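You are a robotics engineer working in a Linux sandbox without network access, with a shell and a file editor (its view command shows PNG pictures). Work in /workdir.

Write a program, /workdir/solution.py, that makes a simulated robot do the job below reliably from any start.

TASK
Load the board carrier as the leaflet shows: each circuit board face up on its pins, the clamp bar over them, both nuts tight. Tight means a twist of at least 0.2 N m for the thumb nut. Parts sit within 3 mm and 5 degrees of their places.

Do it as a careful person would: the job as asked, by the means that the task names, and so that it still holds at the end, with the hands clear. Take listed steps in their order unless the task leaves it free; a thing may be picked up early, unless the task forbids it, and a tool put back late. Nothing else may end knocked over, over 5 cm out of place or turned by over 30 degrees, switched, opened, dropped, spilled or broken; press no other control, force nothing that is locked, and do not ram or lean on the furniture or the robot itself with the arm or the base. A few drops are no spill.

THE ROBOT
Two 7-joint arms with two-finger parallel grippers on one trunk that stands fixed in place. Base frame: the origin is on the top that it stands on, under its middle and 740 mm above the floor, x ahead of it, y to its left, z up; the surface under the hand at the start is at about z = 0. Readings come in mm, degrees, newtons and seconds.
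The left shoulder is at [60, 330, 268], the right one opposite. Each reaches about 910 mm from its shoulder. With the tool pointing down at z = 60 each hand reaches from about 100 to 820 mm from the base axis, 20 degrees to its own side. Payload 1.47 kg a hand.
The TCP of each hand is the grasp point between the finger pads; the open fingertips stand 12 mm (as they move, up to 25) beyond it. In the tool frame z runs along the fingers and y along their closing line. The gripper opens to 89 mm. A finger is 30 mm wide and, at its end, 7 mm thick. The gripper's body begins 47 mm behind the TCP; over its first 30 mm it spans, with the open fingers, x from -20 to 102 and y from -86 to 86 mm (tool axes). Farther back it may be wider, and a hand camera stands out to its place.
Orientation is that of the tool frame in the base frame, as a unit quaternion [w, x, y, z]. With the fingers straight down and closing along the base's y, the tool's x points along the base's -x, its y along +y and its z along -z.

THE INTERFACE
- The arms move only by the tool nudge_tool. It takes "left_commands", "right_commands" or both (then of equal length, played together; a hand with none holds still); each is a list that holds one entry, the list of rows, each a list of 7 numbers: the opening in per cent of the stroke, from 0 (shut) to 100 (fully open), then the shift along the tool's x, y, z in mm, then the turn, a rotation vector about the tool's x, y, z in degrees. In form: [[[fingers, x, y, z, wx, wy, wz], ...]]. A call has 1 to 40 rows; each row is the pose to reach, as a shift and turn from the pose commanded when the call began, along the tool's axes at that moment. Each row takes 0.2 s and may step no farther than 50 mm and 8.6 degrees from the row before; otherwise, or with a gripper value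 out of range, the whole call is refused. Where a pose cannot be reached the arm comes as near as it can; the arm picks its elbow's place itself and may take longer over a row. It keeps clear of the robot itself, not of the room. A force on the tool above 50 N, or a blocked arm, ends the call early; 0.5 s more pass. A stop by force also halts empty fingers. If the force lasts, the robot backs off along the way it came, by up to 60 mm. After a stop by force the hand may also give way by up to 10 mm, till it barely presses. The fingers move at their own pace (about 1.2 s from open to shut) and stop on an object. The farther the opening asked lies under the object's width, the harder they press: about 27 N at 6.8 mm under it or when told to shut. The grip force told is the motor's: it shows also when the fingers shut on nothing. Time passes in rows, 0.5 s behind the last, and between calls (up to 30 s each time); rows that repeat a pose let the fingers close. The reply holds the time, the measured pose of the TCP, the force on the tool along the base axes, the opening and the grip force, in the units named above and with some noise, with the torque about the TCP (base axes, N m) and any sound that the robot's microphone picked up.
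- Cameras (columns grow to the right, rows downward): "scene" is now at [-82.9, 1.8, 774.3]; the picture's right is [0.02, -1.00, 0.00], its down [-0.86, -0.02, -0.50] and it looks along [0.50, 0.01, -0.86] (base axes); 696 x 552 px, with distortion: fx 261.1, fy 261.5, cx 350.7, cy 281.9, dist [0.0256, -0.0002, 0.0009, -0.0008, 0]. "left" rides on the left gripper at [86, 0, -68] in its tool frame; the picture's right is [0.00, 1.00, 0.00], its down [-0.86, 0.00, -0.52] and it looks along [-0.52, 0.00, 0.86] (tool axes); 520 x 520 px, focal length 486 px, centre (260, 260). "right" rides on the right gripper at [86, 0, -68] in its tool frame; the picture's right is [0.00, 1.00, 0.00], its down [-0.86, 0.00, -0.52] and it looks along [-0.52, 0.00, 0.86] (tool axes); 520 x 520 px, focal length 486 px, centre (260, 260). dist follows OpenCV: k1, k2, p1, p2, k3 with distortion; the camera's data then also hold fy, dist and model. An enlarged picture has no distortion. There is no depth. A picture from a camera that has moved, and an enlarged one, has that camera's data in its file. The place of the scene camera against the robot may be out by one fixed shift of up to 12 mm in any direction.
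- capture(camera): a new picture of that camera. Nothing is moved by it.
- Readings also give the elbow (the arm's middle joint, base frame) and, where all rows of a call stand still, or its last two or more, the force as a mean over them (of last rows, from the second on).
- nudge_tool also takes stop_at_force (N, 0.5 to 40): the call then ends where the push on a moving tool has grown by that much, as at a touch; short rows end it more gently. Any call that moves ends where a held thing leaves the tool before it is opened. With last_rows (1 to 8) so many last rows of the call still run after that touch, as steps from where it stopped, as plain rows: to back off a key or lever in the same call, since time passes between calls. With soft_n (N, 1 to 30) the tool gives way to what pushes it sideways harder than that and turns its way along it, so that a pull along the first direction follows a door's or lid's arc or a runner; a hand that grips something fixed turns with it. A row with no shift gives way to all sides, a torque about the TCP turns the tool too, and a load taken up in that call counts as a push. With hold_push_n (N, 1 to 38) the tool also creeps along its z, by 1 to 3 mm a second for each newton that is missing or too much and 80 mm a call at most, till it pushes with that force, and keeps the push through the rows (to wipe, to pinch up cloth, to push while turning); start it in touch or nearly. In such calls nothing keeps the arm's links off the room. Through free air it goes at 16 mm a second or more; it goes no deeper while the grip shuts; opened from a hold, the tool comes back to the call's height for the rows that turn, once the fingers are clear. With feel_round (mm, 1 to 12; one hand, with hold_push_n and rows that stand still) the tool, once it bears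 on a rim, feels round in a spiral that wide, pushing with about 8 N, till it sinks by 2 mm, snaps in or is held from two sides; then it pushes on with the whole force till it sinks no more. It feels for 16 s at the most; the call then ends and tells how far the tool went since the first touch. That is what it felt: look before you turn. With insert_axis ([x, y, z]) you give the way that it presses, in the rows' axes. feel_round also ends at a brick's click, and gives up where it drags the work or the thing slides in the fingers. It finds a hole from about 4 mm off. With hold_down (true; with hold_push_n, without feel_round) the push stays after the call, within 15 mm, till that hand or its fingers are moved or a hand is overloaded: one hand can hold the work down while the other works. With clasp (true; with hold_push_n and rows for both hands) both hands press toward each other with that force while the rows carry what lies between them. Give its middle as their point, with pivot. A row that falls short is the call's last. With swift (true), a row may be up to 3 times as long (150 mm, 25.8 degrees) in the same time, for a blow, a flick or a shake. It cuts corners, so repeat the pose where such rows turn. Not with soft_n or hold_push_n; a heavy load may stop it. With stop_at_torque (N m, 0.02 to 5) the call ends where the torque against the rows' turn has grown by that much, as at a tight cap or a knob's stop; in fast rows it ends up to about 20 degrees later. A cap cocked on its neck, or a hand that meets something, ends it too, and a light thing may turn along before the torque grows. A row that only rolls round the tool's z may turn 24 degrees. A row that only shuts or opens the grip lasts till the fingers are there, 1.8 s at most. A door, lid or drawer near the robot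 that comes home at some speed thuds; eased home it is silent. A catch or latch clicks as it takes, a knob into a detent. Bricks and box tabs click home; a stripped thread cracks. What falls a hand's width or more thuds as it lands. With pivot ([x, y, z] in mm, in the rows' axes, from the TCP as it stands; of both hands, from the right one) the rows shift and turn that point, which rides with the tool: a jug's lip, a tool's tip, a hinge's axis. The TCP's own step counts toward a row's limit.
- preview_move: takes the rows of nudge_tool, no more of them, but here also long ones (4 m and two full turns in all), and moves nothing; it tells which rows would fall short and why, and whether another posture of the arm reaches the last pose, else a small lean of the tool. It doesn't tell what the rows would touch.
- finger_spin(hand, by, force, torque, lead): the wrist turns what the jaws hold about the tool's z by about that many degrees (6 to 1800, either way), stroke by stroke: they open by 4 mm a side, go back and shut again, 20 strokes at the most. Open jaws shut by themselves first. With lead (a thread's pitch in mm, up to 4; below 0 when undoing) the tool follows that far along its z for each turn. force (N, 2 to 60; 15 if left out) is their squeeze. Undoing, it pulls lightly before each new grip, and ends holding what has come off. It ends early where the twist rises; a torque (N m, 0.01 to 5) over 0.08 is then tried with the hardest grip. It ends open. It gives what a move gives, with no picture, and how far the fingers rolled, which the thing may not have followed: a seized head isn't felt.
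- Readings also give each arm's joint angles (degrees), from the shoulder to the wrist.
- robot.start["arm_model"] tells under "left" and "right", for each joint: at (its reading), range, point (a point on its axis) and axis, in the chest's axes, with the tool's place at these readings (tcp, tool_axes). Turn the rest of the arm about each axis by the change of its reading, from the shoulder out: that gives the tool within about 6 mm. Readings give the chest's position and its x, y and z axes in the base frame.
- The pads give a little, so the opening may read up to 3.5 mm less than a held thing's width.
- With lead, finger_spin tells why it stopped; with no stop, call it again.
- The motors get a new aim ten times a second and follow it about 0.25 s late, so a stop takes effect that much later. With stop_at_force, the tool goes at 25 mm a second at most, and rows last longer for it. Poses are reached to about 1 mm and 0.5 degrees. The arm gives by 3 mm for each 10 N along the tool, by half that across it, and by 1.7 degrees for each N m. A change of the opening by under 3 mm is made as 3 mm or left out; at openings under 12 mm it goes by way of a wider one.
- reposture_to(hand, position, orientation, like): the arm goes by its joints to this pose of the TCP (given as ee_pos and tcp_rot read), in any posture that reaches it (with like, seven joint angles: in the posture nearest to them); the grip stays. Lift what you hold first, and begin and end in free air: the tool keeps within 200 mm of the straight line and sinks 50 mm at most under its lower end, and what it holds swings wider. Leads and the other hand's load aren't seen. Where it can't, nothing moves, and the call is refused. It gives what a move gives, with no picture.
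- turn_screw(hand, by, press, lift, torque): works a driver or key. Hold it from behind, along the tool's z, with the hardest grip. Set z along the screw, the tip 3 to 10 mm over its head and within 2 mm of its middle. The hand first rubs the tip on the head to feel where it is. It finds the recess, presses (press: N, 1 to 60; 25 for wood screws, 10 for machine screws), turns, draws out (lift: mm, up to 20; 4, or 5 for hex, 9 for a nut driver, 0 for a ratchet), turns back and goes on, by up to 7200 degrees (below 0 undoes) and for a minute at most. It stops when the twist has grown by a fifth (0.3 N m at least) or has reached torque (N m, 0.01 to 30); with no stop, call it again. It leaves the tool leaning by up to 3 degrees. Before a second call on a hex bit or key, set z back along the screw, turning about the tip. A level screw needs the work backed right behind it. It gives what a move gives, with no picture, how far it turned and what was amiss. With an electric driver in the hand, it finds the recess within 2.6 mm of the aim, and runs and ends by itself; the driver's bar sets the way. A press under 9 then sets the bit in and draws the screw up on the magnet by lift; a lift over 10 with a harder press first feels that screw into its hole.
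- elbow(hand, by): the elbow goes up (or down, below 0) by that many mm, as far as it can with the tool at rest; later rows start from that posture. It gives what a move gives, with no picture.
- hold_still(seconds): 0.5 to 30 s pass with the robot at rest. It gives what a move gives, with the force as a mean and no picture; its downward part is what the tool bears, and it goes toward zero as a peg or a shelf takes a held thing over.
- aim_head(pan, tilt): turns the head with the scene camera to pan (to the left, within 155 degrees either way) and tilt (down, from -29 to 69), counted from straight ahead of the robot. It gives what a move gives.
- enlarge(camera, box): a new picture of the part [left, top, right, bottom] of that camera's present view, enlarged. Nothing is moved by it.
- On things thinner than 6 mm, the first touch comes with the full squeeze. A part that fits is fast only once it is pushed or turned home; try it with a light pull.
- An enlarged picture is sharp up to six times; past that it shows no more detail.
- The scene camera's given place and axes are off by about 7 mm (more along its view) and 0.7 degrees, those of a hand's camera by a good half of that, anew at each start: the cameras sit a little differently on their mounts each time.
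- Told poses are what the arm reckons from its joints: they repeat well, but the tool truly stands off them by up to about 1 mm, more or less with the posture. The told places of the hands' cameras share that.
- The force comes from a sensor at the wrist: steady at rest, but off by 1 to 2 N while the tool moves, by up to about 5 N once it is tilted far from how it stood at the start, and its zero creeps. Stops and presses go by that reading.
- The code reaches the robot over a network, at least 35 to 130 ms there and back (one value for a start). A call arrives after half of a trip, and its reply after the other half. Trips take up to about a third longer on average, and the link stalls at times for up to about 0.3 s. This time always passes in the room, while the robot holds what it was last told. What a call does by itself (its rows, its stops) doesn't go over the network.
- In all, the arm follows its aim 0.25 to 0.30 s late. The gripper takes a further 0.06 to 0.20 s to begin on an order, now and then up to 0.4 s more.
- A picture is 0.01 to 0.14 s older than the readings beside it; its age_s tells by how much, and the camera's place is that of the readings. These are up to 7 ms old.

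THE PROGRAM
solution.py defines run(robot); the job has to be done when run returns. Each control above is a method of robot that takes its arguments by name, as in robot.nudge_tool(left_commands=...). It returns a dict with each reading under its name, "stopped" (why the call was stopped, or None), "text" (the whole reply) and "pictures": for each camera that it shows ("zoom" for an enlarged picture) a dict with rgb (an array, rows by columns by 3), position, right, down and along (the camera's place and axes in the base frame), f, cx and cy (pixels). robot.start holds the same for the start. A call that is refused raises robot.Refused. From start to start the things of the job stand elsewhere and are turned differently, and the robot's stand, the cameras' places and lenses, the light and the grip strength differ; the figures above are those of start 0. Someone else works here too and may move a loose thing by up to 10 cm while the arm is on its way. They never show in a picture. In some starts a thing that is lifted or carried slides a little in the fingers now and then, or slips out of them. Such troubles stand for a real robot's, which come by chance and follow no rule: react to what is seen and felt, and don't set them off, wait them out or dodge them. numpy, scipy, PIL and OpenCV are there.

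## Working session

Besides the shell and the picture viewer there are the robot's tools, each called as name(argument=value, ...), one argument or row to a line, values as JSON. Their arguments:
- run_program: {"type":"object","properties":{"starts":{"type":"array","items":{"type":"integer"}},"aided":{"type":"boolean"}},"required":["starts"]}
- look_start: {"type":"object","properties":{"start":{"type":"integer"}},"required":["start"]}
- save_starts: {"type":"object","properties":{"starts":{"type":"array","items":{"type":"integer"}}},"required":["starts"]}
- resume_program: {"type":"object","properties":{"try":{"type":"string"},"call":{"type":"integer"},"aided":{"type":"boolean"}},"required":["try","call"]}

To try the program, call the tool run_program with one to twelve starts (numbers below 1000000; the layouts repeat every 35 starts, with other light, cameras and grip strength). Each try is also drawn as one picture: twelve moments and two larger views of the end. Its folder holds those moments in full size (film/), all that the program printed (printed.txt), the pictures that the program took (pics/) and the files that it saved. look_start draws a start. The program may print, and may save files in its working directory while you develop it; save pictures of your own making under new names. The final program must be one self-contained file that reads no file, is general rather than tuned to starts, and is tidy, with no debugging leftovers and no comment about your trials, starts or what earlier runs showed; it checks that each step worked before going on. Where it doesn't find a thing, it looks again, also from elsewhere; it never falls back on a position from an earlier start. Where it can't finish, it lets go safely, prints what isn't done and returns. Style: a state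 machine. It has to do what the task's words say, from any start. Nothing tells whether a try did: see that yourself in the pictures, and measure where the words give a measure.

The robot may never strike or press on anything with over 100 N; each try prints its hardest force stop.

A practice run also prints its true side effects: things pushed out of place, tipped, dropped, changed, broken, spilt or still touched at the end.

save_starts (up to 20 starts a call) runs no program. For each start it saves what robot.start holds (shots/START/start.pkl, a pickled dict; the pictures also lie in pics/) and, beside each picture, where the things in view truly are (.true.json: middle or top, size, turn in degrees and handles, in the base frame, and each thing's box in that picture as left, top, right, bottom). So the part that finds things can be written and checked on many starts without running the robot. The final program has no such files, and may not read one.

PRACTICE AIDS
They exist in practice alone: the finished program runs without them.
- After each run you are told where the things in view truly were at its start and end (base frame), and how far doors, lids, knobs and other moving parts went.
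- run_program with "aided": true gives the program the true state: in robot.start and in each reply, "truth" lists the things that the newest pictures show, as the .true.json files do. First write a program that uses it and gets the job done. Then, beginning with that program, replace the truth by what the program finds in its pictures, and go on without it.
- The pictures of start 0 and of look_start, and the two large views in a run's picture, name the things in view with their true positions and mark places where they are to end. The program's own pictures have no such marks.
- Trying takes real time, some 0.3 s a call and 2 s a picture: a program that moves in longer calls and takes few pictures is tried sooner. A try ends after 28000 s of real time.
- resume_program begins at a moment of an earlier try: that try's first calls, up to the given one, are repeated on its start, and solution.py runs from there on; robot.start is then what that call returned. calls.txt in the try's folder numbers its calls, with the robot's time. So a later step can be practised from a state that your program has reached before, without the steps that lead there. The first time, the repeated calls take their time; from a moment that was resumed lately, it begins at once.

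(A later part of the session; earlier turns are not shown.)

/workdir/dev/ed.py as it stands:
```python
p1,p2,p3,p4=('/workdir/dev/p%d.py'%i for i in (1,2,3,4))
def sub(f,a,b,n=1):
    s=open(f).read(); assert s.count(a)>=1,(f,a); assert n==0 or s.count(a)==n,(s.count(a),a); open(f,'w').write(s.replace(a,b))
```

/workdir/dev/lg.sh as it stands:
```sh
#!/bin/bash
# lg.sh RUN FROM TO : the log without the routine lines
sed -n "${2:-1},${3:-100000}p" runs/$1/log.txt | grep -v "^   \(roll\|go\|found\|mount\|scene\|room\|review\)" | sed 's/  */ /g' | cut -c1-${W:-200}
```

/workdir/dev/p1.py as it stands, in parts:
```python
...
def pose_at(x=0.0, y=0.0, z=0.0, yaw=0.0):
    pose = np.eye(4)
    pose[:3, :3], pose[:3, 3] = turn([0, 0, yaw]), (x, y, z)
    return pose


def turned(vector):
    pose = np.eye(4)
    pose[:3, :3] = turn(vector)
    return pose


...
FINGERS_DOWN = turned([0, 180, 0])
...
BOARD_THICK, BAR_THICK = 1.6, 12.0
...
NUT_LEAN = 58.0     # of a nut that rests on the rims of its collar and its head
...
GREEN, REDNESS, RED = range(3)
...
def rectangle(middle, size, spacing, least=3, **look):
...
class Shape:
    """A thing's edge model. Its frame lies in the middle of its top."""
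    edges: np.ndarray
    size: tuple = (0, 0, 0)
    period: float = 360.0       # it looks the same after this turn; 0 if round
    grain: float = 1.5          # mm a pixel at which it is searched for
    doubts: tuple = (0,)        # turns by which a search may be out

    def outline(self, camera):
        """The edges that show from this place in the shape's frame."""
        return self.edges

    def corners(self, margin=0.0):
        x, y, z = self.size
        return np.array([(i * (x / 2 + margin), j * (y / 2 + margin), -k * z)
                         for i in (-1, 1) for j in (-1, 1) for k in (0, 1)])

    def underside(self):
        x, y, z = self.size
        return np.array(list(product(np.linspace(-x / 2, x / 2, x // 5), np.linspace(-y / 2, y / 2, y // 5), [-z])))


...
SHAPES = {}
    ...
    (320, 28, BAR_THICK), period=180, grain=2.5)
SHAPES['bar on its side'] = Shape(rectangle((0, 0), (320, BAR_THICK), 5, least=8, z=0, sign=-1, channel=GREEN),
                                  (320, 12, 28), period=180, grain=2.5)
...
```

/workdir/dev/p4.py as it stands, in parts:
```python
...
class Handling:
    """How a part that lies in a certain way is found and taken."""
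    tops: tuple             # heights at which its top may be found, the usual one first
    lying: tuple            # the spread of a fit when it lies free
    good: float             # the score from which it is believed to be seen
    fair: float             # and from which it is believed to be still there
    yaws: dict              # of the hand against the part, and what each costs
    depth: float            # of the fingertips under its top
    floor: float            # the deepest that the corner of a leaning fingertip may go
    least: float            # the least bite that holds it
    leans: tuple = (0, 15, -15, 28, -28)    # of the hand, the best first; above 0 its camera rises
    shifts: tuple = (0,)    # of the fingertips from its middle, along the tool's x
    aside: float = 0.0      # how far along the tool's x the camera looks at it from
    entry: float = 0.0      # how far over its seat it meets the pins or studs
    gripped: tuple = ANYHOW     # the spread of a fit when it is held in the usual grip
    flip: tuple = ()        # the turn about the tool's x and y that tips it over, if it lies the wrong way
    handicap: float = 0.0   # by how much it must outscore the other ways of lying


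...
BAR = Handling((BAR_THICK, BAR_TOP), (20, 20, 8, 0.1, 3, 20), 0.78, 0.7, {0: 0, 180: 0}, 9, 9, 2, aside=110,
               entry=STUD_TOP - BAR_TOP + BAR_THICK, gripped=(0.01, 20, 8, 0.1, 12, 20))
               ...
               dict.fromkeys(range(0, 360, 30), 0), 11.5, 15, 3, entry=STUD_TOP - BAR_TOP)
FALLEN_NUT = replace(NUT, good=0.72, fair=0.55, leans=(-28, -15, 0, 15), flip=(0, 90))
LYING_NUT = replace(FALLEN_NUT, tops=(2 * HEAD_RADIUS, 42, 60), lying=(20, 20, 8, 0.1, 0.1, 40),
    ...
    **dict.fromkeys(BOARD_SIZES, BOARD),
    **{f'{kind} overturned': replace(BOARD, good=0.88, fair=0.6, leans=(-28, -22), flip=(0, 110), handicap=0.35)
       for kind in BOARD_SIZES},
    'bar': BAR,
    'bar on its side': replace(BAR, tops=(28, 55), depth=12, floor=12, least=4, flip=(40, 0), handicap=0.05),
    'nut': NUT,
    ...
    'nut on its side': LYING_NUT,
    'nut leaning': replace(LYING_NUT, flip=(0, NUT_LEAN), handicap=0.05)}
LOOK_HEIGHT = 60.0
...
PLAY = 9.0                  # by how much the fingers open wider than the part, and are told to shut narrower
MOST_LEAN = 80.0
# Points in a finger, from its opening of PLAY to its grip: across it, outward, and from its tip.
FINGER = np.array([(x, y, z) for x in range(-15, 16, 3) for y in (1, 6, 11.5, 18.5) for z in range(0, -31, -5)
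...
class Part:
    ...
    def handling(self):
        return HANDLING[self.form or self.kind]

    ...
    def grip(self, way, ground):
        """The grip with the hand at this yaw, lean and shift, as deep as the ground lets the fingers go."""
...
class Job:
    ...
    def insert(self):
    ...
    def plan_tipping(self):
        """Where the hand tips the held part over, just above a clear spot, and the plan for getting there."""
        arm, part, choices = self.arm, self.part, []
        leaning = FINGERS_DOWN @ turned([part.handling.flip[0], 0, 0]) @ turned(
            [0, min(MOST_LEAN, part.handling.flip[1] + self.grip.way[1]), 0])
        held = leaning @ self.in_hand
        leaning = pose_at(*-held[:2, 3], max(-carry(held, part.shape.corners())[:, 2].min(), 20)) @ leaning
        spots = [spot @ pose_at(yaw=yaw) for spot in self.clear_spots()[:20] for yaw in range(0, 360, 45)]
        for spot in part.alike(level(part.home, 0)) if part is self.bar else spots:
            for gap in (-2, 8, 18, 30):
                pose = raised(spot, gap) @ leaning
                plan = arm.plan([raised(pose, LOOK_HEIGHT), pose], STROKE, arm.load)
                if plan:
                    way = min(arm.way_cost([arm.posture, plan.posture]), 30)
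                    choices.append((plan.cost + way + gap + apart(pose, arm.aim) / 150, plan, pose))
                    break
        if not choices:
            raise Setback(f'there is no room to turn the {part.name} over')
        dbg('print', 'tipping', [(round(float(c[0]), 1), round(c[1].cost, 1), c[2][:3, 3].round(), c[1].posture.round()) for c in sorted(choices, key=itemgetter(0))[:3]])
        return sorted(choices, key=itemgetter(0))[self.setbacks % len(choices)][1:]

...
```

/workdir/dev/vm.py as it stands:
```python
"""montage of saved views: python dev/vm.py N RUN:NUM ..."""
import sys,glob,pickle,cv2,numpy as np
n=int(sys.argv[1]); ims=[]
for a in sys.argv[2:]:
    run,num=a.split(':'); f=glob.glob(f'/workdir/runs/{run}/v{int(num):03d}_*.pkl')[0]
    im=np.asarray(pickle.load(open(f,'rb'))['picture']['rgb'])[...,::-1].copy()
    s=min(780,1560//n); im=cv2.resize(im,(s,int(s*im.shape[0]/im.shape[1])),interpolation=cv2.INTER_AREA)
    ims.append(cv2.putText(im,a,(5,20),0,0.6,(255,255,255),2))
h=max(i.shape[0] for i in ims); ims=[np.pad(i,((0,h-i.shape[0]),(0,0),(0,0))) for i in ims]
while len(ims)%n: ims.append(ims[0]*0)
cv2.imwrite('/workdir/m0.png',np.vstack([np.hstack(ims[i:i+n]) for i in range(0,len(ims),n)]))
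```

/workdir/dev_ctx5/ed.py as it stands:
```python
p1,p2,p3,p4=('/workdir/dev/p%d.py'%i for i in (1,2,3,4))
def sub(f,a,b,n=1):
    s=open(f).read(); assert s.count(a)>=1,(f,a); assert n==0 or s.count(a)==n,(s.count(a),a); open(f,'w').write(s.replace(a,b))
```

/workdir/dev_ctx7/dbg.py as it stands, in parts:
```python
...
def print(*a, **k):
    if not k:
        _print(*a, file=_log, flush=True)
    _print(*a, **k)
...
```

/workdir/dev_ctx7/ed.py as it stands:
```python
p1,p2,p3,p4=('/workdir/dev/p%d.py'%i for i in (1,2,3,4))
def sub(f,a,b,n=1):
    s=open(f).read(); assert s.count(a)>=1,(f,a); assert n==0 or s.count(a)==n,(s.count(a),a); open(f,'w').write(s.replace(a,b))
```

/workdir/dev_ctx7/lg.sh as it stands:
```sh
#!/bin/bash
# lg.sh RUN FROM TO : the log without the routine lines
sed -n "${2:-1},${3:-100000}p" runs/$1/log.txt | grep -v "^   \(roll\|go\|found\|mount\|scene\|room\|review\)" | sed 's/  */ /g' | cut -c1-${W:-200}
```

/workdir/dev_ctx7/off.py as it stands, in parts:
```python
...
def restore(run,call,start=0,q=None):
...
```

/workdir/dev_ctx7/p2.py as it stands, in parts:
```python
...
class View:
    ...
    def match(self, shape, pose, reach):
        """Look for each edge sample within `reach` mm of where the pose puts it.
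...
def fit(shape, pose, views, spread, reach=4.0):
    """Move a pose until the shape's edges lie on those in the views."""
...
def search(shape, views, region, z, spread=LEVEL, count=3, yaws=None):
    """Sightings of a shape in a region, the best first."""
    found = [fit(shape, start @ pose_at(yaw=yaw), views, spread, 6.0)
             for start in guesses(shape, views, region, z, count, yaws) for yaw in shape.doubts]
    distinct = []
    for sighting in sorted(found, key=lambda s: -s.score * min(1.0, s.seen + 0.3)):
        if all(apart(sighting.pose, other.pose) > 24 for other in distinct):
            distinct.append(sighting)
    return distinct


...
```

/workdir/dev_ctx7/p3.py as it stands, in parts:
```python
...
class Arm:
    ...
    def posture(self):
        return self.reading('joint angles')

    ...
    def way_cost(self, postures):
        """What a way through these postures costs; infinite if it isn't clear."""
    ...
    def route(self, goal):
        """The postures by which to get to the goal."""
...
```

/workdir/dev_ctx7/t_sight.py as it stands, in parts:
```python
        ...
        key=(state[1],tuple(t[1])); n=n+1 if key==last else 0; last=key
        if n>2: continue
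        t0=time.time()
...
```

```bash
cd /workdir; W=200 dev/lg.sh 029_start3 632 845 | grep -v "cands\|refused\|STATE \(CHOOSE\|LOCATE\|SURVEY\)" | cut -c1-150 | awk '/STATE TURN_OVER/{f=1} /STATE HUNT/{f=0} f||/fit nut|pick|bite/' | sed 's/stopped in row.*/STOP/' | cut -c1-130
```

```text
STATE TURN_OVER second nut t=754 call 411
 turn over 63 3.624082974165057 [ 480. -420. 34.] -20
 move [ 479.9 -420. 94. ] err [-0.15 0.1 0.13 -0.11 -0.05 -0.01] F [-0.5 -0.2 -0.7] T [-0.07 -0.07 -0.07] o 26.8 
 move [ 480. -420. 50.] err [-0.2 0.7 -0.1 -0.11 -0.06 0. ] F [-0.3 0. -0.9] T [-0.07 -0.1 -0.08] o 26.8 
 move [ 480. -420. 34.] err [-0.1 0.2 -0.4 -0.27 -0.06 0.02] F [-0.2 0. -0.7] T [-0.08 -0.06 -0.07] o 26.8 
 grip 44.0 -> 43.9 0.0 F [-0.3 -0.1 -0.4] 
 move [ 480. -420. 110.] err [-0.5 0.4 0.1 -0.11 -0.06 0. ] F [-0.1 0. -0.6] T [-0.08 -0.08 -0.09] o 43.6 
 fit nut_on_its_side v113_right [ 500.27 -411.43 23.39] yaw -157.92 tilt 0.00 score 0.98 seen 1.00
 pick [(5.9, 'right', (0, -15, 3), 4.2)]
 fit nut_on_its_side v114_right [ 500.21 -410.99 25.18] yaw -158.27 tilt 0.00 score 0.86 seen 1.00
 bite 25.363834246386713
STATE TURN_OVER second nut t=806 call 437
 turn over 65 3.577082494430421 [ 520. -420. 34.] -20
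 move [ 478.7 -314.5 271.6] err [ 0.09 0.12 0.28 -0.01 -0.3 -0.05] F [-0.2 0.7 -1.3] T [-0.04 -0.07 -0.13] o 24.8 
 move [ 519.9 -420. 94. ] err [-0.44 0.01 -0.27 -0.21 -0.07 0.06] F [-0.6 -0.3 -0.3] T [-0.09 -0.03 -0.07] o 24.8 
 move [ 520. -420. 50.] err [-0.1 0.4 -0.2 -0.21 -0.07 0.07] F [-0.4 0.2 -0.4] T [-0.1 -0.02 -0.12] o 24.8 
 move [ 520. -420. 34.] err [ 0.2 0.5 0. -0.21 -0.07 0.07] F [-0.2 0.1 -0.5] T [-0.1 -0.04 -0.09] o 24.8 
 grip 44.0 -> 44.5 0.1 F [-0.3 0.1 -0.2] 
 move [ 520. -420. 110.] err [-0.3 0.1 0.4 -0.12 -0.06 0.14] F [-0.1 -0.2 -0.3] T [-0.08 -0.03 -0.06] o 44.5 
 fit nut_overturned v116_right [ 568.88 -403.07 21.3 ] yaw -0.00 tilt 0.00 score 0.96 seen 1.00
 pick [(5.7, 'right', (60, -15, 0), 3.9), (5.7, 'right', (90, -15, 0), 3.9), (5.7, 'right', (120, -15, 0), 3.9), (5.7, 'right', (3
 fit nut_overturned v117_right [ 568.35 -402.86 18. ] yaw -0.05 tilt 0.00 score 0.81 seen 1.00
 bite 18.304165493145685
STATE TURN_OVER second nut t=856 call 462
 turn over 73 2.1301704672000508 [ 560. -420. 38.3] -24.30434995828218
 move [ 559.9 -420. 98.3] err [ 0.26 0.12 -0.47 0.25 -0.18 -0.03] F [-0.3 -0.2 -1. ] T [-0.05 -0.11 -0.06] o 24.8 
 move [ 560. -420. 54.3] err [ 0.4 -0.2 0.3 0.09 -0.19 -0. ] F [-0.1 0. -0.7] T [-0.06 -0.06 -0.07] o 24.8 
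 move [ 560. -420. 38.3] err [ 0.2 -0.3 -0. 0.09 -0.19 -0. ] F [-0.6 0. -0.8] T [-0.08 -0.1 -0.12] o 24.8 
 grip 44.0 -> 44.5 0.1 F [-0.6 0.2 -0.5] 
 move [ 560. -420. 110.] err [-0.5 0.2 -0.1 0.24 -0.18 -0.02] F [-0.4 -0.1 -1. ] T [-0.05 -0.14 -0.09] o 44.5 
 fit nut_overturned v119_right [ 593.44 -407.75 18. ] yaw -0.00 tilt 0.00 score 0.90 seen 1.00
 pick [(5.7, 'right', (60, -15, 0), 3.9), (5.7, 'right', (90, -15, 0), 3.9), (5.8, 'right', (120, -15, 0), 3.9), (5.8, 'right', (3
 fit nut_overturned v120_right [ 593.78 -406.96 18. ] yaw -0.00 tilt 0.00 score 0.83 seen 1.00
 bite 18.213688594891778
STATE TURN_OVER second nut t=905 call 486
 turn over 73 2.1744054734596383 [ 600. -420. 38.24] -24.23720367918274
 move [ 599.9 -420. 98.2] err [-0.44 0.13 0.2 -0.14 -0.1 0.11] F [-0.2 -0.1 -1. ] T [-0.06 -0.1 -0.08] o 24.8 
 move [ 600. -420. 54.2] err [-0.1 0.1 -0.24 -0.14 -0.11 0.11] F [-0.1 -0.1 -0.9] T [-0.06 -0.08 -0.07] o 24.8 
 move [ 600. -420. 38.2] err [ 0.1 0. -0.14 -0.14 -0.11 0.11] F [ 0. 0. -0.5] T [-0.09 -0.03 -0.08] o 24.8 
 grip 44.0 -> 44.5 0.2 F [ 0.1 -0.1 -0.6] 
 move [ 600. -420. 110.] err [-0.1 0.8 0. -0.16 -0.02 0.1 ] F [-0.2 -0.2 -0.9] T [-0.05 -0.11 -0.07] o 44.5 
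 fit nut_on_its_side v122_right [ 621.22 -411.05 27.2 ] yaw 21.72 tilt 0.00 score 0.93 seen 1.00
 pick [(5.2, 'right', (0, -28, 3), 1.1)]
 fit nut_on_its_side v123_right [ 620.42 -411.58 27.2 ] yaw -159.01 tilt 0.00 score 0.78 seen 1.00
 pick [(14.9, 'right', (0, 0, 3), 7.3)]
 fit nut_on_its_side v124_right [ 621.05 -411.02 27.2 ] yaw -158.99 tilt 0.00 score 0.90 seen 1.00
 bite 24.205327224141687
STATE TURN_OVER second nut t=961 call 513
 turn over 56 3.379902782824032 [ 600. -420. 42.] -20
 move [ 600. -420. 102.] err [ 0.31 -0.07 0.1 0.07 -0.11 0.07] F [ 0.1 -0.6 1.2] T [0.07 0.14 0. ] o 24.8 
 move [ 600. -420. 58.] err [-0.6 -0.4 0. 0.07 -0.11 0.07] F [ 0.3 -0.2 1.3] T [ 0.08 0.16 -0.07] o 24.8 
 move [ 600. -420. 42.] err [ 0.2 0.4 0.2 0.07 -0.11 0.07] F [ 0.5 -0.2 1.2] T [ 0.08 0.15 -0.08] o 24.8 
 grip 44.0 -> 43.9 0.0 F [0.4 0. 1.4] 
 move [ 600. -420. 110.] err [-0.3 -0.3 -0.1 0.07 -0.11 0.07] F [ 0.5 -0.2 1.5] T [ 0.08 0.16 -0.09] o 43.9 
 fit nut_on_its_side v126_right [ 581.84 -408.08 22.07] yaw -63.22 tilt 0.00 score 0.96 seen 1.00
 pick [(7.1, 'right', (0, -15, 3), 5.3)]
 fit nut_on_its_side v127_right [ 581.23 -404.92 27.2 ] yaw -62.93 tilt 0.00 score 0.82 seen 1.00
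 bite 26.590872081137615
STATE TURN_OVER second nut t=1010 call 536
 turn over 65 3.572720830715047 [ 560. -420. 34.] -20
 move [ 560. -420. 94.] err [ 0.01 -0.57 0.7 -0.05 -0.02 -0.13] F [ 0.9 -0.9 1.8] T [ 0.13 0.19 -0.05] o 24.8 
 move [ 560. -420. 50.] err [-0.3 -0.3 -0.2 0.07 0.19 0.02] F [ 0.3 -0.3 0.8] T [ 0.02 0.09 -0.05] o 24.8 
 move [ 560. -420. 34.] err [ 0.1 -0.4 -0.6 0.07 0.19 0.02] F [ 0.4 -0.5 1. ] T [ 0.06 0.13 -0.04] o 24.8 
 grip 44.0 -> 44.5 0.1 F [ 0.6 -0.5 1.2] 
 move [ 560. -420. 110.] err [-0.8 0. 0.1 0.07 0.19 0.02] F [ 0.7 -0.6 0.9] T [ 0.03 0.09 -0.05] o 44.5 
 fit nut v129_right [ 587.65 -432.08 15.89] yaw 0.00 tilt 0.00 score 0.98 seen 1.00
 pick [(0.5, 'right', (300, 0, 0), 0.2), (0.6, 'right', (270, 0, 0), 0.2), (0.7, 'right', (240, 0, 0), 0.2), (0.9, 'right', (210, 
 fit nut v130_right [ 587.93 -430.9 18. ] yaw -0.02 tilt 0.00 score 0.88 seen 1.00
 bite 11.470370370370379
```

```bash
cd /workdir; cat > /tmp/e3.py <<'E'
import sys; sys.path.insert(0,'/workdir/dev')
from ed import *
sub(p4,"    flip: tuple = ()        # the turn about the tool's x and y that tips it over, if it lies the wrong way","    flip: tuple = ()        # if it lies the wrong way: the turn of the hand from upright that tips it over")
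sub(p4,"flip=(0, 90))","flip=(0, 62, 0))")
sub(p4,"flip=(0, 110), handicap","flip=(0, 80, 0), handicap")
sub(p4,"least=4, flip=(40, 0), handicap=0.05)","least=4, leans=(0,), flip=(40, 0, 0))")
sub(p4,"flip=(0, NUT_LEAN), handicap","flip=(0, 38, 0), handicap")
sub(p4,"MOST_LEAN = 80.0\n","")
sub(p4,"""        leaning = FINGERS_DOWN @ turned([part.handling.flip[0], 0, 0]) @ turned(
            [0, min(MOST_LEAN, part.handling.flip[1] + self.grip.way[1]), 0])
""","""        leaning = FINGERS_DOWN @ turned(part.handling.flip)
""")
E
python /tmp/e3.py; cat > dev/t_tip.py <<'E'
import sys,re; sys.path.insert(0,'/workdir/dev')
from off import *
for run in sys.argv[1:]:
    for l in open(f'/workdir/runs/{run}/log.txt'):
        m=re.match(r'STATE TURN_OVER (.*) t=\d+ call (\d+)',l)
        if m:
            job=restore(run,int(m[2])); job.setbacks=0; t=time.time()
            plan,pose=job.plan_tipping(); t=time.time()-t
            try: n=len(job.arm.route(plan.posture))
            except Setback as e: n=str(e)
            print(run,m[2],job.part.form,job.grip.way,pose[:3,3].round(),'cost %.1f'%plan.cost,job.arm.posture.round(),plan.posture.round(),'way %.1f'%job.arm.way_cost([job.arm.posture,plan.posture]),n,'%.0fs'%t,flush=True)
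E
python dev/t_tip.py 029_start3 > /tmp/a.txt & python dev/t_tip.py 029_start12 029_start19 029_start23 > /tmp/b.txt; wait; cat /tmp/a.txt /tmp/b.txt | sed 's/  */ /g'
```

```text
029_start3 200 narrow overturned (180, -28, 0) [252. 368. 50.] cost 1.2 [ 54. 2. -3. 138. -7. 46. -38.] [ 93. 62. -67. 135. 8. 93. 126.] way inf 2 7s
029_start3 357 nut overturned (60, 0, 0) [ 195. -465. 26.] cost 1.8 [-24. -14. 0. 157. 0. 37. 96.] [ -8. -49. -98. 161. -7. 64. -124.] way 3.5 1 3s
029_start3 384 nut overturned (150, -15, 0) [ 194. -466. 28.] cost 1.4 [ -4. 1. -20. 140. 2. 54. 4.] [ -8. -49. -97. 161. -7. 64. -124.] way 3.5 1 3s
029_start3 385 nut overturned (150, -15, 0) [ 448. -460. 28.] cost 2.6 [ -4. -2. -20. 139. 1. 58. 5.] [ 25. 71. -61. 74. 22. 118. 138.] way 2.0 1 3s
029_start3 411 nut overturned (270, -15, 0) [ 486. -426. 23.] cost 2.7 [-43. -19. 32. 162. -9. 31. -95.] [ -56. 67. 52. 72. -11. 111. -136.] way 2.1 1 3s
029_start3 437 nut on its side (0, -15, 3) [ 440. -380. 19.] cost 6.0 [-21. 20. 16. 114. -14. 60. -19.] [ 81. -104. -110. 172. 9. -81. -108.] way 22.1 4 3s
029_start3 462 nut overturned (60, -15, 0) [ 526. -386. 28.] cost 4.0 [-53. 21. 39. 123. 2. 36. 103.] [ -48. 71. 53. 63. -10. 113. -132.] way 2.1 1 3s
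029_start3 486 nut overturned (60, -15, 0) [ 526. -426. 28.] cost 4.2 [-49. 25. 36. 117. -0. 38. 104.] [ -46. 73. 50. 54. -10. 119. -136.] way 2.1 1 3s
029_start3 513 nut on its side (0, 0, 3) [ 441. -380. 19.] cost 6.0 [-18. 28. 12. 103. -7. 49. -24.] [ 81. -104. -110. 172. 9. -81. -108.] way 24.2 4 3s
029_start3 536 nut on its side (0, -15, 3) [ 601. -420. 20.] cost 3.6 [ 40. 21. -44. 125. 2. 32. -119.] [ 26. 53. -48. 139. -24. -72. 38.] way 2.0 1 3s
029_start12 249 nut on its side (0, 0, 3) [200. 280. 19.] cost 8.8 [ 14. 1. 1. 141. -0. 38. -128.] [-26. -53. 101. 156. 17. 76. 126.] way 4.7 2 5s
029_start12 275 nut on its side (0, -15, 3) [520. 359. 20.] cost 3.1 [ 92. 15. -86. 147. 38. 21. 153.] [ 82. 65. -68. 121. 0. 52. 108.] way 2.5 1 5s
029_start19 102 small overturned (-90, -22, 8) [ 341. -419. 44.] cost 3.6 [ 61. -10. -20. 149. -7. 56. -16.] [ 24. -69. -112. 161. 3. 41. -120.] way 3.8 2 5s
029_start19 103 small overturned (-90, -22, 8) [ 341. -419. 44.] cost 3.6 [ 61. -12. -20. 148. -8. 59. -16.] [ 24. -69. -112. 161. 3. 41. -120.] way 3.8 2 5s
029_start19 128 small overturned (-90, -28, 0) [ 345. -415. 47.] cost 2.7 [ 23. 12. -19. 126. 5. 71. -1.] [ 24. -70. -112. 162. 1. 40. -118.] way 5.1 2 6s
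029_start19 240 narrow overturned (0, -28, -8) [ 360. -458. 50.] cost 1.1 [-28. 5. 91. 140. -10. 45. -26.] [-113. 69. 66. 118. -1. 86. -120.] way 2.3 1 5s
029_start19 272 narrow overturned (-90, -28, 0) [ 185. -455. 38.] cost 6.8 [ 5. -5. 0. 146. 2. 67. 2.] [ -4. -62. -113. 153. -9. 75. -124.] way 4.8 2 4s
029_start19 392 nut overturned (180, -15, 0) [554. 354. 23.] cost 2.0 [ 3. 25. -7. 106. 2. 64. -6.] [ 90. 68. -72. 148. 1. -9. 88.] way inf 4 6s
029_start19 628 nut on its side (0, -28, 3) [ 478. -318. 18.] cost 3.7 [131. 16. -55. 131. -23. 40. -77.] [ 88. 66. -42. 92. -3. -25. 46.] way 2.8 1 3s
029_start19 675 nut overturned (150, -15, 0) [ 234. -446. 27.] cost 1.4 [-20. -26. -7. 165. -1. 55. 6.] [ -3. -47. -95. 166. -0. 56. -124.] way 2.8 1 3s
029_start23 237 nut on its side (0, -15, 3) [520. 380. 20.] cost 4.4 [-33. -15. 52. 155. -5. 31. -97.] [ -67. 45. 44. 110. 27. 69. -132.] way 2.0 1 5s
029_start23 491 nut on its side (0, -15, 3) [ 400. -260. 20.] cost 3.4 [ 47. 17. -9. 116. 16. 58. 39.] [ 79. -60. -106. 148. -2. 42. -110.] way 9.1 2 5s
```

```bash
cd /workdir; sed -i 's/if n>2: continue/if n>int(os.environ.get("N",2)): continue/' dev/t_sight.py; (N=7 python dev/t_sight.py bar 029_start3 029_start23 > /tmp/a.txt & N=9 python dev/t_sight.py bar 028_start3 028_start19 > /tmp/b.txt; wait); cat /tmp/a.txt /tmp/b.txt
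```

```text
start3 v138_left HUNT bar true [338. -59.  33.] -92 90 -> ('bar_on_its_side', array([ 7., 10., -8.]), 86, 0, np.float64(0.93)) 1s
start3 v139_right HUNT bar true [338. -59.  33.] -92 90 -> ('bar_on_its_side', array([-3., 23., -5.]), 89, 3, np.float64(0.98)) 1s
start3 v140_right HUNT bar true [338. -59.  33.] -92 90 -> ('bar_on_its_side', array([ 0., -0., -1.]), 89, 3, np.float64(1.0)) 1s
start3 v141_right HUNT bar true [338. -59.  33.] -92 90 -> ('bar_on_its_side', array([ 3., -4., -2.]), 84, 0, np.float64(1.0)) 1s
start3 v142_right HUNT bar true [338. -59.  33.] -92 90 -> ('bar_on_its_side', array([-8., -4., -9.]), 89, 4, np.float64(1.0)) 1s
start3 v144_left HUNT bar true [338. -59.  33.] -92 90 -> ('bar_on_its_side', array([ 3.,  6., -9.]), 88, 3, np.float64(0.99)) 1s
start3 v163_right HUNT bar true [338. -59.  33.] -92 90 -> ('bar_on_its_side', array([ 1.,  6., -7.]), 89, 5, np.float64(1.0)) 1s
start3 v164_right HUNT bar true [338. -59.  33.] -92 90 -> ('bar_on_its_side', array([-2., 16., -4.]), 89, 3, np.float64(0.9)) 1s
start23 v159_left HUNT bar true [438. 215.  14.] -92 90 -> ('bar_on_its_side', array([ 1., -1.,  0.]), 88, 0, np.float64(1.0)) 1s
start23 v160_left HUNT bar true [438. 215.  14.] -92 90 -> ('bar_on_its_side', array([-0., -2., -5.]), 88, 0, np.float64(1.0)) 1s
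start23 v161_left HUNT bar true [438. 215.  14.] -92 90 -> ('bar_on_its_side', array([2., 1., 0.]), 88, 0, np.float64(0.92)) 1s
start23 v162_left HUNT bar true [438. 215.  14.] -92 90 -> ('bar_on_its_side', array([ 1., -0.,  0.]), 88, 0, np.float64(1.0)) 1s
start23 v166_left HUNT bar true [438. 215.  14.] -92 90 -> NONE 1s
start23 v184_left HUNT bar true [438. 215.  14.] -92 90 -> ('bar_on_its_side', array([ 1., -0.,  0.]), 88, 0, np.float64(1.0)) 1s
start23 v185_left HUNT bar true [438. 215.  14.] -92 90 -> ('bar_on_its_side', array([ 1., -1.,  0.]), 88, 0, np.float64(1.0)) 1s
start23 v186_left HUNT bar true [438. 215.  14.] -92 90 -> ('bar_on_its_side', array([ 2., -1.,  0.]), 88, 0, np.float64(1.0)) 1s
start3 v141_right HUNT bar true [290. -42.  32.] -97 19 -> NONE 1s
start3 v142_right APPR bar true [290. -42.  32.] -97 19 -> ('bar', array([ 2., 18.,  7.]), 83, 0, np.float64(0.83)) 1s
start3 v143_left APPR bar true [290. -42.  32.] -97 19 -> ('bar', array([ -1.,  -0., -10.]), 83, 0, np.float64(0.89)) 1s
start3 v144_left APPR bar true [290. -42.  32.] -97 19 -> ('bar', array([-1., -4.,  4.]), 83, 0, np.float64(0.78)) 1s
start3 v145_right APPR bar true [290. -42.  32.] -97 19 -> ('bar', array([ -2.,  -4., -11.]), 83, 0, np.float64(0.8)) 1s
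start3 v146_right APPR bar true [290. -42.  32.] -97 19 -> NONE 1s
start3 v151_right HUNT bar true [290. -42.  32.] -97 19 -> NONE 1s
start3 v152_right HUNT bar true [290. -42.  32.] -97 19 -> NONE 1s
start3 v153_right APPR bar true [290. -42.  32.] -97 19 -> NONE 1s
start3 v158_right HUNT bar true [290. -42.  32.] -97 19 -> NONE 1s
start19 v129_left APPR bar true [430.  40.   6.] -81 0 -> ('bar', array([0., 1., 0.]), 99, 0, np.float64(1.0)) 1s
```

```bash
cd /workdir; W=190 dev/lg.sh 028_start3 695 775 | grep -v "^ \(move\|grip\)"; python dev/vm.py 4 028_start3:141 028_start3:142 028_start3:143 028_start3:144 028_start3:145 028_start3:146 028_start3:151 028_start3:152
```

```text
STATE RECOVER clamp bar t=920 call 446
STATE SURVEY clamp bar t=920 call 446
 fit carrier v139_scene [273.79 -30.69 10.8 ] yaw -97.17 tilt 0.02 score 0.79 seen 1.00
STATE LOCATE clamp bar t=922 call 451
 TRUTH clamp bar [290.0, -42.0, 32.0] -97.0 19 [22.0, 43.0]
STATE CHOOSE clamp bar t=922 call 452
STATE HUNT clamp bar t=922 call 452
 cands v141_right [('bar', 279, -14, 63, 1, 0.79, 0.9), ('bar', 275, -40, 65, 1, 0.74, 1.0), ('bar', 277, -22, 64, 0, 0.7, 1.0), ('bar', 202, 55, 70, 1, 0.62, 0.7)]
 fit bar v141_right [279.34 -14.12 62.5 ] yaw 83.32 tilt 0.00 score 0.79 seen 0.93
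STATE APPROACH clamp bar t=937 call 456
 pick [(2.0, 'right', (180, 0, 0), 0.3), (2.3, 'left', (0, 0, 0), 0.3), (3.8, 'left', (180, 0, 0), 0.3), (5.2, 'right', (0, 0, 0), 0.3)]
 cands v142_right [('bar', 291, -24, 45, 1, 0.83, 0.6), ('bar', 292, -24, 45, 1, 0.83, 0.6), ('bar', 286, -16, 82, 5, 0.63, 0.5), ('bar', 295, 9, 44, 1, 0.61, 0.7)]
 fit bar v142_right [291.56 -23.55 44.63] yaw 83.28 tilt 0.00 score 0.83 seen 0.62
STATE APPROACH clamp bar t=943 call 460
 pick [(2.3, 'left', (0, 0, 0), 0.3), (2.3, 'right', (180, 0, 0), 0.3), (3.5, 'left', (180, 0, 0), 0.3), (4.9, 'right', (0, 0, 0), 0.3)]
 cands v143_left [('bar', 289, -42, 28, 0, 0.89, 0.7), ('bar', 290, -44, 43, 0, 0.88, 0.6), ('bar', 292, -27, 43, 0, 0.74, 0.6), ('bar', 293, -24, 43, 0, 0.72, 0.6)]
 fit bar v143_left [289.4 -42.28 28.44] yaw 82.87 tilt 0.00 score 0.89 seen 0.69
STATE APPROACH clamp bar t=950 call 465
 pick [(3.1, 'left', (0, 0, 0), 1.3), (3.3, 'right', (180, 0, 0), 1.3), (4.3, 'left', (180, 0, 0), 1.3), (6.8, 'right', (0, 0, 0), 1.3)]
 cands v144_left [('bar', 289, -46, 42, 0, 0.79, 0.6), ('bar', 289, -46, 42, 0, 0.79, 0.6), ('bar', 289, -46, 42, 0, 0.78, 0.6), ('bar', 289, -43, 30, 0, 0.76, 0.6)]
 fit bar v144_left [289.41 -46.18 42.14] yaw 82.87 tilt 0.00 score 0.79 seen 0.56
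STATE APPROACH clamp bar t=954 call 469
 pick [(2.4, 'right', (180, 0, 0), 0.3), (3.4, 'left', (180, 0, 0), 0.3)]
 cands v145_right [('bar', 288, -46, 27, 0, 0.8, 0.6), ('bar', 290, -42, 44, 1, 0.75, 0.6), ('bar', 290, -42, 45, 1, 0.72, 0.6), ('bar', 290, -42, 45, 1, 0.71, 0.6)]
 fit bar v145_right [287.87 -45.71 27.46] yaw 83.28 tilt 0.00 score 0.80 seen 0.62
STATE APPROACH clamp bar t=962 call 474
 pick [(6.7, 'right', (180, -15, 0), 3.9), (6.8, 'right', (180, 15, 0), 4.7), (6.9, 'left', (0, 15, 0), 3.9), (7.3, 'left', (180, -15, 0), 3.9)]
 cands v146_right [('bar', 290, -42, 39, 0, 0.68, 0.6), ('bar', 290, -42, 39, 0, 0.68, 0.6), ('bar', 290, -42, 39, 0, 0.68, 0.6), ('bar', 293, -18, 39, 0, 0.66, 0.6)]
approach: the clamp bar isn't where it was
STATE RECOVER clamp bar t=966 call 478
STATE SURVEY clamp bar t=968 call 479
 fit carrier v149_scene [273.72 -30.65 10.78] yaw -97.17 tilt 0.02 score 0.78 seen 1.00
STATE LOCATE clamp bar t=970 call 484
STATE CHOOSE clamp bar t=970 call 484
STATE HUNT clamp bar t=970 call 484
 cands v151_right [('bar', 266, -18, 74, 0, 0.93, 0.6), ('bar', 180, -43, 71, 1, 0.7, 0.5), ('bar', 250, -159, 73, 1, 0.68, 0.5), ('bar', 185, -45, 50, 0, 0.61, 0.5)]
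 cands v152_right [('bar', 314, -49, 63, 0, 0.79, 0.6), ('bar', 317, -22, 63, 0, 0.73, 0.6), ('bar', 318, -24, 64, 0, 0.71, 0.6), ('bar', 372, -15, 49, 2, 0.66, 0.6)]
 fit bar v152_right [314.36 -48.96 63.26] yaw 83.26 tilt 0.00 score 0.79 seen 0.64
STATE APPROACH clamp bar t=990 call 492
 pick [(2.5, 'right', (180, 0, 0), 0.3), (2.7, 'left', (0, 0, 0), 0.3), (3.5, 'left', (180, 0, 0), 0.3), (3.9, 'right', (0, 0, 0), 0.3)]
 cands v153_right [('bar', 294, -30, 48, 0, 0.75, 0.6), ('bar', 286, -34, 19, 0, 0.65, 0.6), ('bar', 337, -71, 49, 0, 0.42, 0.5), ('bar', 337, -37, 14, 2, 0.16, 0.8)]
approach: the clamp bar isn't where it was
STATE RECOVER clamp bar t=996 call 496
STATE SURVEY clamp bar t=996 call 496
 fit carrier v156_scene [273.78 -30.69 10.77] yaw -97.17 tilt 0.02 score 0.78 seen 1.00
STATE LOCATE clamp bar t=998 call 501
```

View /workdir/m0.png

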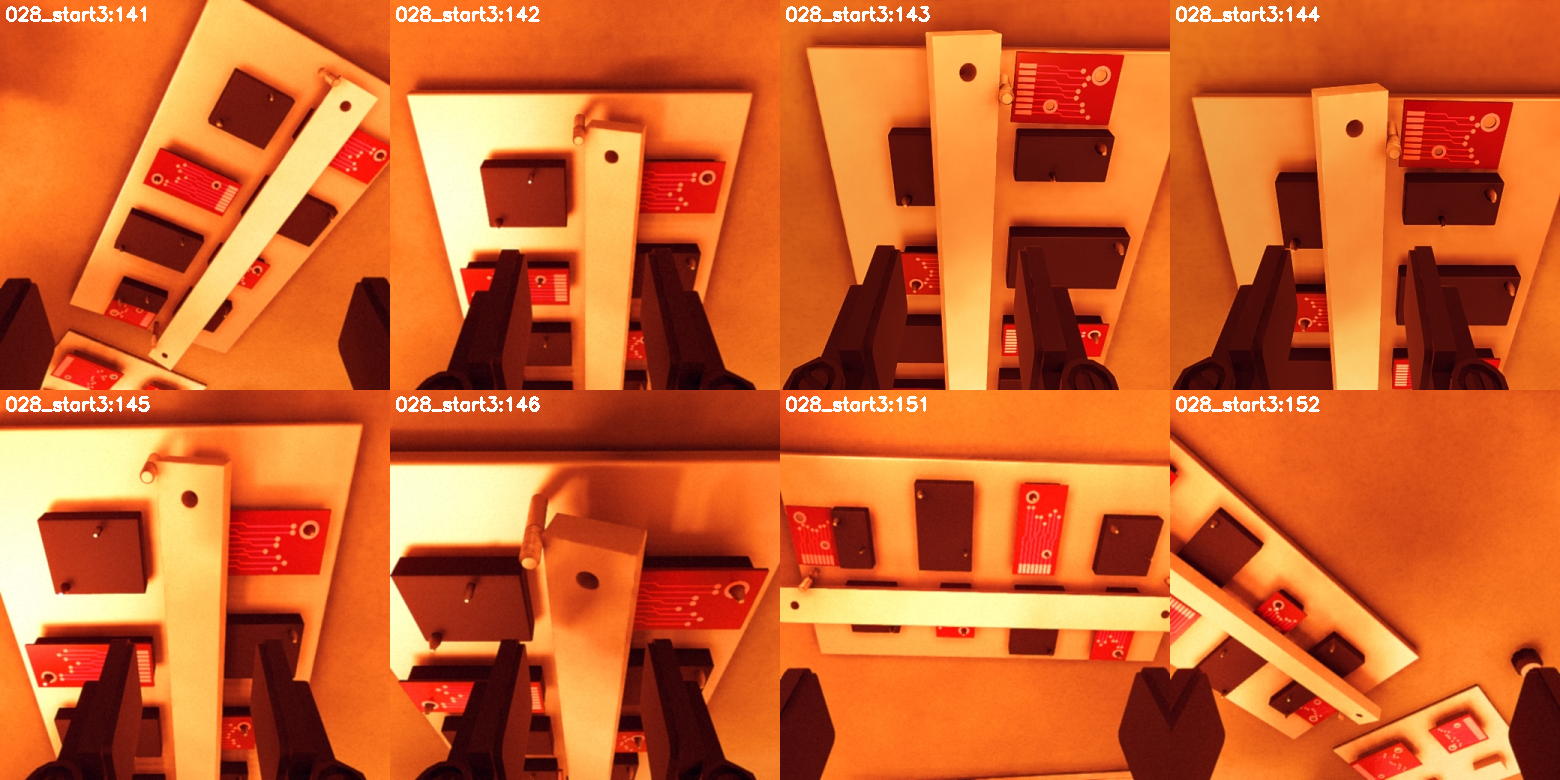

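```bash
cd /workdir; cat > /tmp/e4.py <<'E'
import sys; sys.path.insert(0,'/workdir/dev')
from ed import *
sub(p1,"    doubts: tuple = (0,)        # turns by which a search may be out","    doubts: tuple = (0,)        # turns by which a search may be out\n    rolls: tuple = (0,)         # about its x, by which it may lie askew")
sub(p2,"""    found = [fit(shape, start @ pose_at(yaw=yaw), views, spread, 6.0)
             for start in guesses(shape, views, region, z, count, yaws) for yaw in shape.doubts]
""","""    found = [fit(shape, start @ pose_at(yaw=yaw) @ turned([roll, 0, 0]), views, spread, 6.0)
             for start, yaw, roll in product(guesses(shape, views, region, z, count, yaws), shape.doubts, shape.rolls)]
""")
sub(p1,"SHAPES['bar on its side'] =","""SHAPES['bar askew'] = replace(SHAPES['bar'], rolls=(-18, 18), edges=np.vstack([
    SHAPES['bar'].edges, rectangle((0, 0), (320, 27.75), 7, z=0, sign=-1, channel=GREEN, wall=BAR_THICK)]))
SHAPES['bar on its side'] =""")
sub(p4,"    'bar on its side': replace","""    'bar askew': replace(BAR, tops=(20, 40), lying=(20, 20, 8, 5, 3, 20), good=0.7, fair=0.55, flip=(0, 0, 0),
                         handicap=0.05),
    'bar on its side': replace""")
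E
python /tmp/e4.py; sed -i 's/if n>int/if 0 and n>int/' dev/t_sight.py;  (python dev/t_sight.py bar 029_start3 029_start23 > /tmp/a.txt & python dev/t_sight.py bar 028_start3 028_start19 > /tmp/b.txt; wait); cat /tmp/a.txt /tmp/b.txt | cut -d' ' -f1-3,5- | sed 's/np.float64//;s/array//'; sed -i 's/if 0 and n>int/if n>int/' dev/t_sight.py
```

```text
start3 v138_left HUNT true [338. -59.  33.] -92 90 -> ('bar_on_its_side', ([ 7., 10., -8.]), 86, 0, (0.93)) 2s
start3 v139_right HUNT true [338. -59.  33.] -92 90 -> ('bar_on_its_side', ([-3., 23., -5.]), 89, 3, (0.98)) 2s
start3 v140_right HUNT true [338. -59.  33.] -92 90 -> ('bar_on_its_side', ([ 0., -0., -1.]), 89, 3, (1.0)) 2s
start3 v141_right HUNT true [338. -59.  33.] -92 90 -> ('bar_on_its_side', ([ 3., -4., -2.]), 84, 0, (1.0)) 2s
start3 v142_right HUNT true [338. -59.  33.] -92 90 -> ('bar_on_its_side', ([-8., -4., -9.]), 89, 4, (1.0)) 2s
start3 v144_left HUNT true [338. -59.  33.] -92 90 -> ('bar_on_its_side', ([ 3.,  6., -9.]), 88, 3, (0.99)) 2s
start3 v163_right HUNT true [338. -59.  33.] -92 90 -> ('bar_on_its_side', ([ 1.,  6., -7.]), 89, 5, (1.0)) 2s
start3 v164_right HUNT true [338. -59.  33.] -92 90 -> ('bar_on_its_side', ([-2., 16., -4.]), 89, 3, (0.9)) 2s
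start3 v165_right HUNT true [338. -59.  33.] -92 90 -> ('bar_on_its_side', ([ 3.,  1., -2.]), 88, 3, (1.0)) 2s
start3 v167_right HUNT true [338. -59.  33.] -92 90 -> ('bar_on_its_side', ([-6., -8., -7.]), 88, 4, (0.95)) 2s
start3 v168_right HUNT true [338. -59.  33.] -92 90 -> ('bar_on_its_side', ([ 4.,  0., -2.]), 89, 4, (1.0)) 2s
start3 v169_left HUNT true [338. -59.  33.] -92 90 -> ('bar_on_its_side', ([ -3.,   9., -10.]), 89, 0, (0.91)) 2s
start23 v159_left HUNT true [438. 215.  14.] -92 90 -> ('bar_on_its_side', ([ 1., -1.,  0.]), 88, 0, (1.0)) 2s
start23 v160_left HUNT true [438. 215.  14.] -92 90 -> ('bar_on_its_side', ([-0., -2., -5.]), 88, 0, (1.0)) 2s
start23 v161_left HUNT true [438. 215.  14.] -92 90 -> ('bar_on_its_side', ([2., 1., 0.]), 88, 0, (0.92)) 2s
start23 v162_left HUNT true [438. 215.  14.] -92 90 -> ('bar_on_its_side', ([ 1., -0.,  0.]), 88, 0, (1.0)) 2s
start23 v166_left HUNT true [438. 215.  14.] -92 90 -> NONE 1s
start23 v184_left HUNT true [438. 215.  14.] -92 90 -> ('bar_on_its_side', ([ 1., -0.,  0.]), 88, 0, (1.0)) 2s
start23 v185_left HUNT true [438. 215.  14.] -92 90 -> ('bar_on_its_side', ([ 1., -1.,  0.]), 88, 0, (1.0)) 1s
start23 v186_left HUNT true [438. 215.  14.] -92 90 -> ('bar_on_its_side', ([ 2., -1.,  0.]), 88, 0, (1.0)) 1s
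start23 v187_left HUNT true [438. 215.  14.] -92 90 -> ('bar_on_its_side', ([ 1., -0.,  0.]), 88, 0, (1.0)) 2s
start23 v191_left HUNT true [438. 215.  14.] -92 90 -> ('bar_on_its_side', ([ 0., -1., -4.]), 88, 0, (1.0)) 1s
start3 v141_right HUNT true [290. -42.  32.] -97 19 -> ('bar_askew', ([ 1., -1.,  0.]), 83, 24, (0.99)) 2s
start3 v142_right APPR true [290. -42.  32.] -97 19 -> ('bar', ([ 2., 18.,  7.]), 83, 0, (0.83)) 1s
start3 v143_left APPR true [290. -42.  32.] -97 19 -> ('bar_askew', ([ 1.,  0., -1.]), 83, 19, (1.0)) 1s
start3 v144_left APPR true [290. -42.  32.] -97 19 -> ('bar_askew', ([ 0., -2.,  5.]), 83, 9, (0.88)) 1s
start3 v145_right APPR true [290. -42.  32.] -97 19 -> ('bar_askew', ([-0., -1.,  0.]), 83, 20, (0.92)) 1s
start3 v146_right APPR true [290. -42.  32.] -97 19 -> ('bar_askew', ([1., 1., 2.]), 83, 12, (0.74)) 1s
start3 v151_right HUNT true [290. -42.  32.] -97 19 -> ('bar_askew', ([ 6., -7., -7.]), 83, 32, (0.93)) 2s
start3 v152_right HUNT true [290. -42.  32.] -97 19 -> ('bar_askew', ([-5., -6., -4.]), 83, 18, (0.97)) 2s
start3 v153_right APPR true [290. -42.  32.] -97 19 -> ('bar_askew', ([-0., -1.,  1.]), 83, 19, (0.92)) 1s
start3 v158_right HUNT true [290. -42.  32.] -97 19 -> ('bar_askew', ([-0., -1.,  0.]), 83, 18, (0.91)) 2s
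start3 v159_right HUNT true [290. -42.  32.] -97 19 -> ('bar_askew', ([-3., -7., -2.]), 83, 18, (0.95)) 2s
start3 v160_left HUNT true [290. -42.  32.] -97 19 -> ('bar_askew', ([-2.,  5., -5.]), 83, 18, (0.99)) 2s
start3 v161_right HUNT true [290. -42.  32.] -97 19 -> ('bar_askew', ([  6., -10.,  -7.]), 84, 33, (0.93)) 2s
start3 v162_left HUNT true [290. -42.  32.] -97 19 -> NONE 2s
start3 v181_right HUNT true [290. -42.  32.] -97 19 -> ('bar_askew', ([-0., -1.,  2.]), 83, 17, (0.99)) 2s
start3 v182_right APPR true [290. -42.  32.] -97 19 -> ('bar', ([ -1.,  -0., -13.]), 83, 0, (0.96)) 1s
start3 v183_left APPR true [290. -42.  32.] -97 19 -> ('bar', ([ -1.,  -0., -12.]), 83, 0, (0.91)) 1s
start3 v185_left APPR true [290. -42.  32.] -97 19 -> ('bar', ([ -2., -15.,   0.]), 83, 0, (0.85)) 1s
start3 v186_left APPR true [290. -42.  32.] -97 19 -> ('bar_askew', ([ 1., -2.,  5.]), 83, 8, (0.86)) 1s
start19 v129_left APPR true [430.  40.   6.] -81 0 -> ('bar', ([0., 1., 0.]), 99, 0, (1.0)) 1s
```

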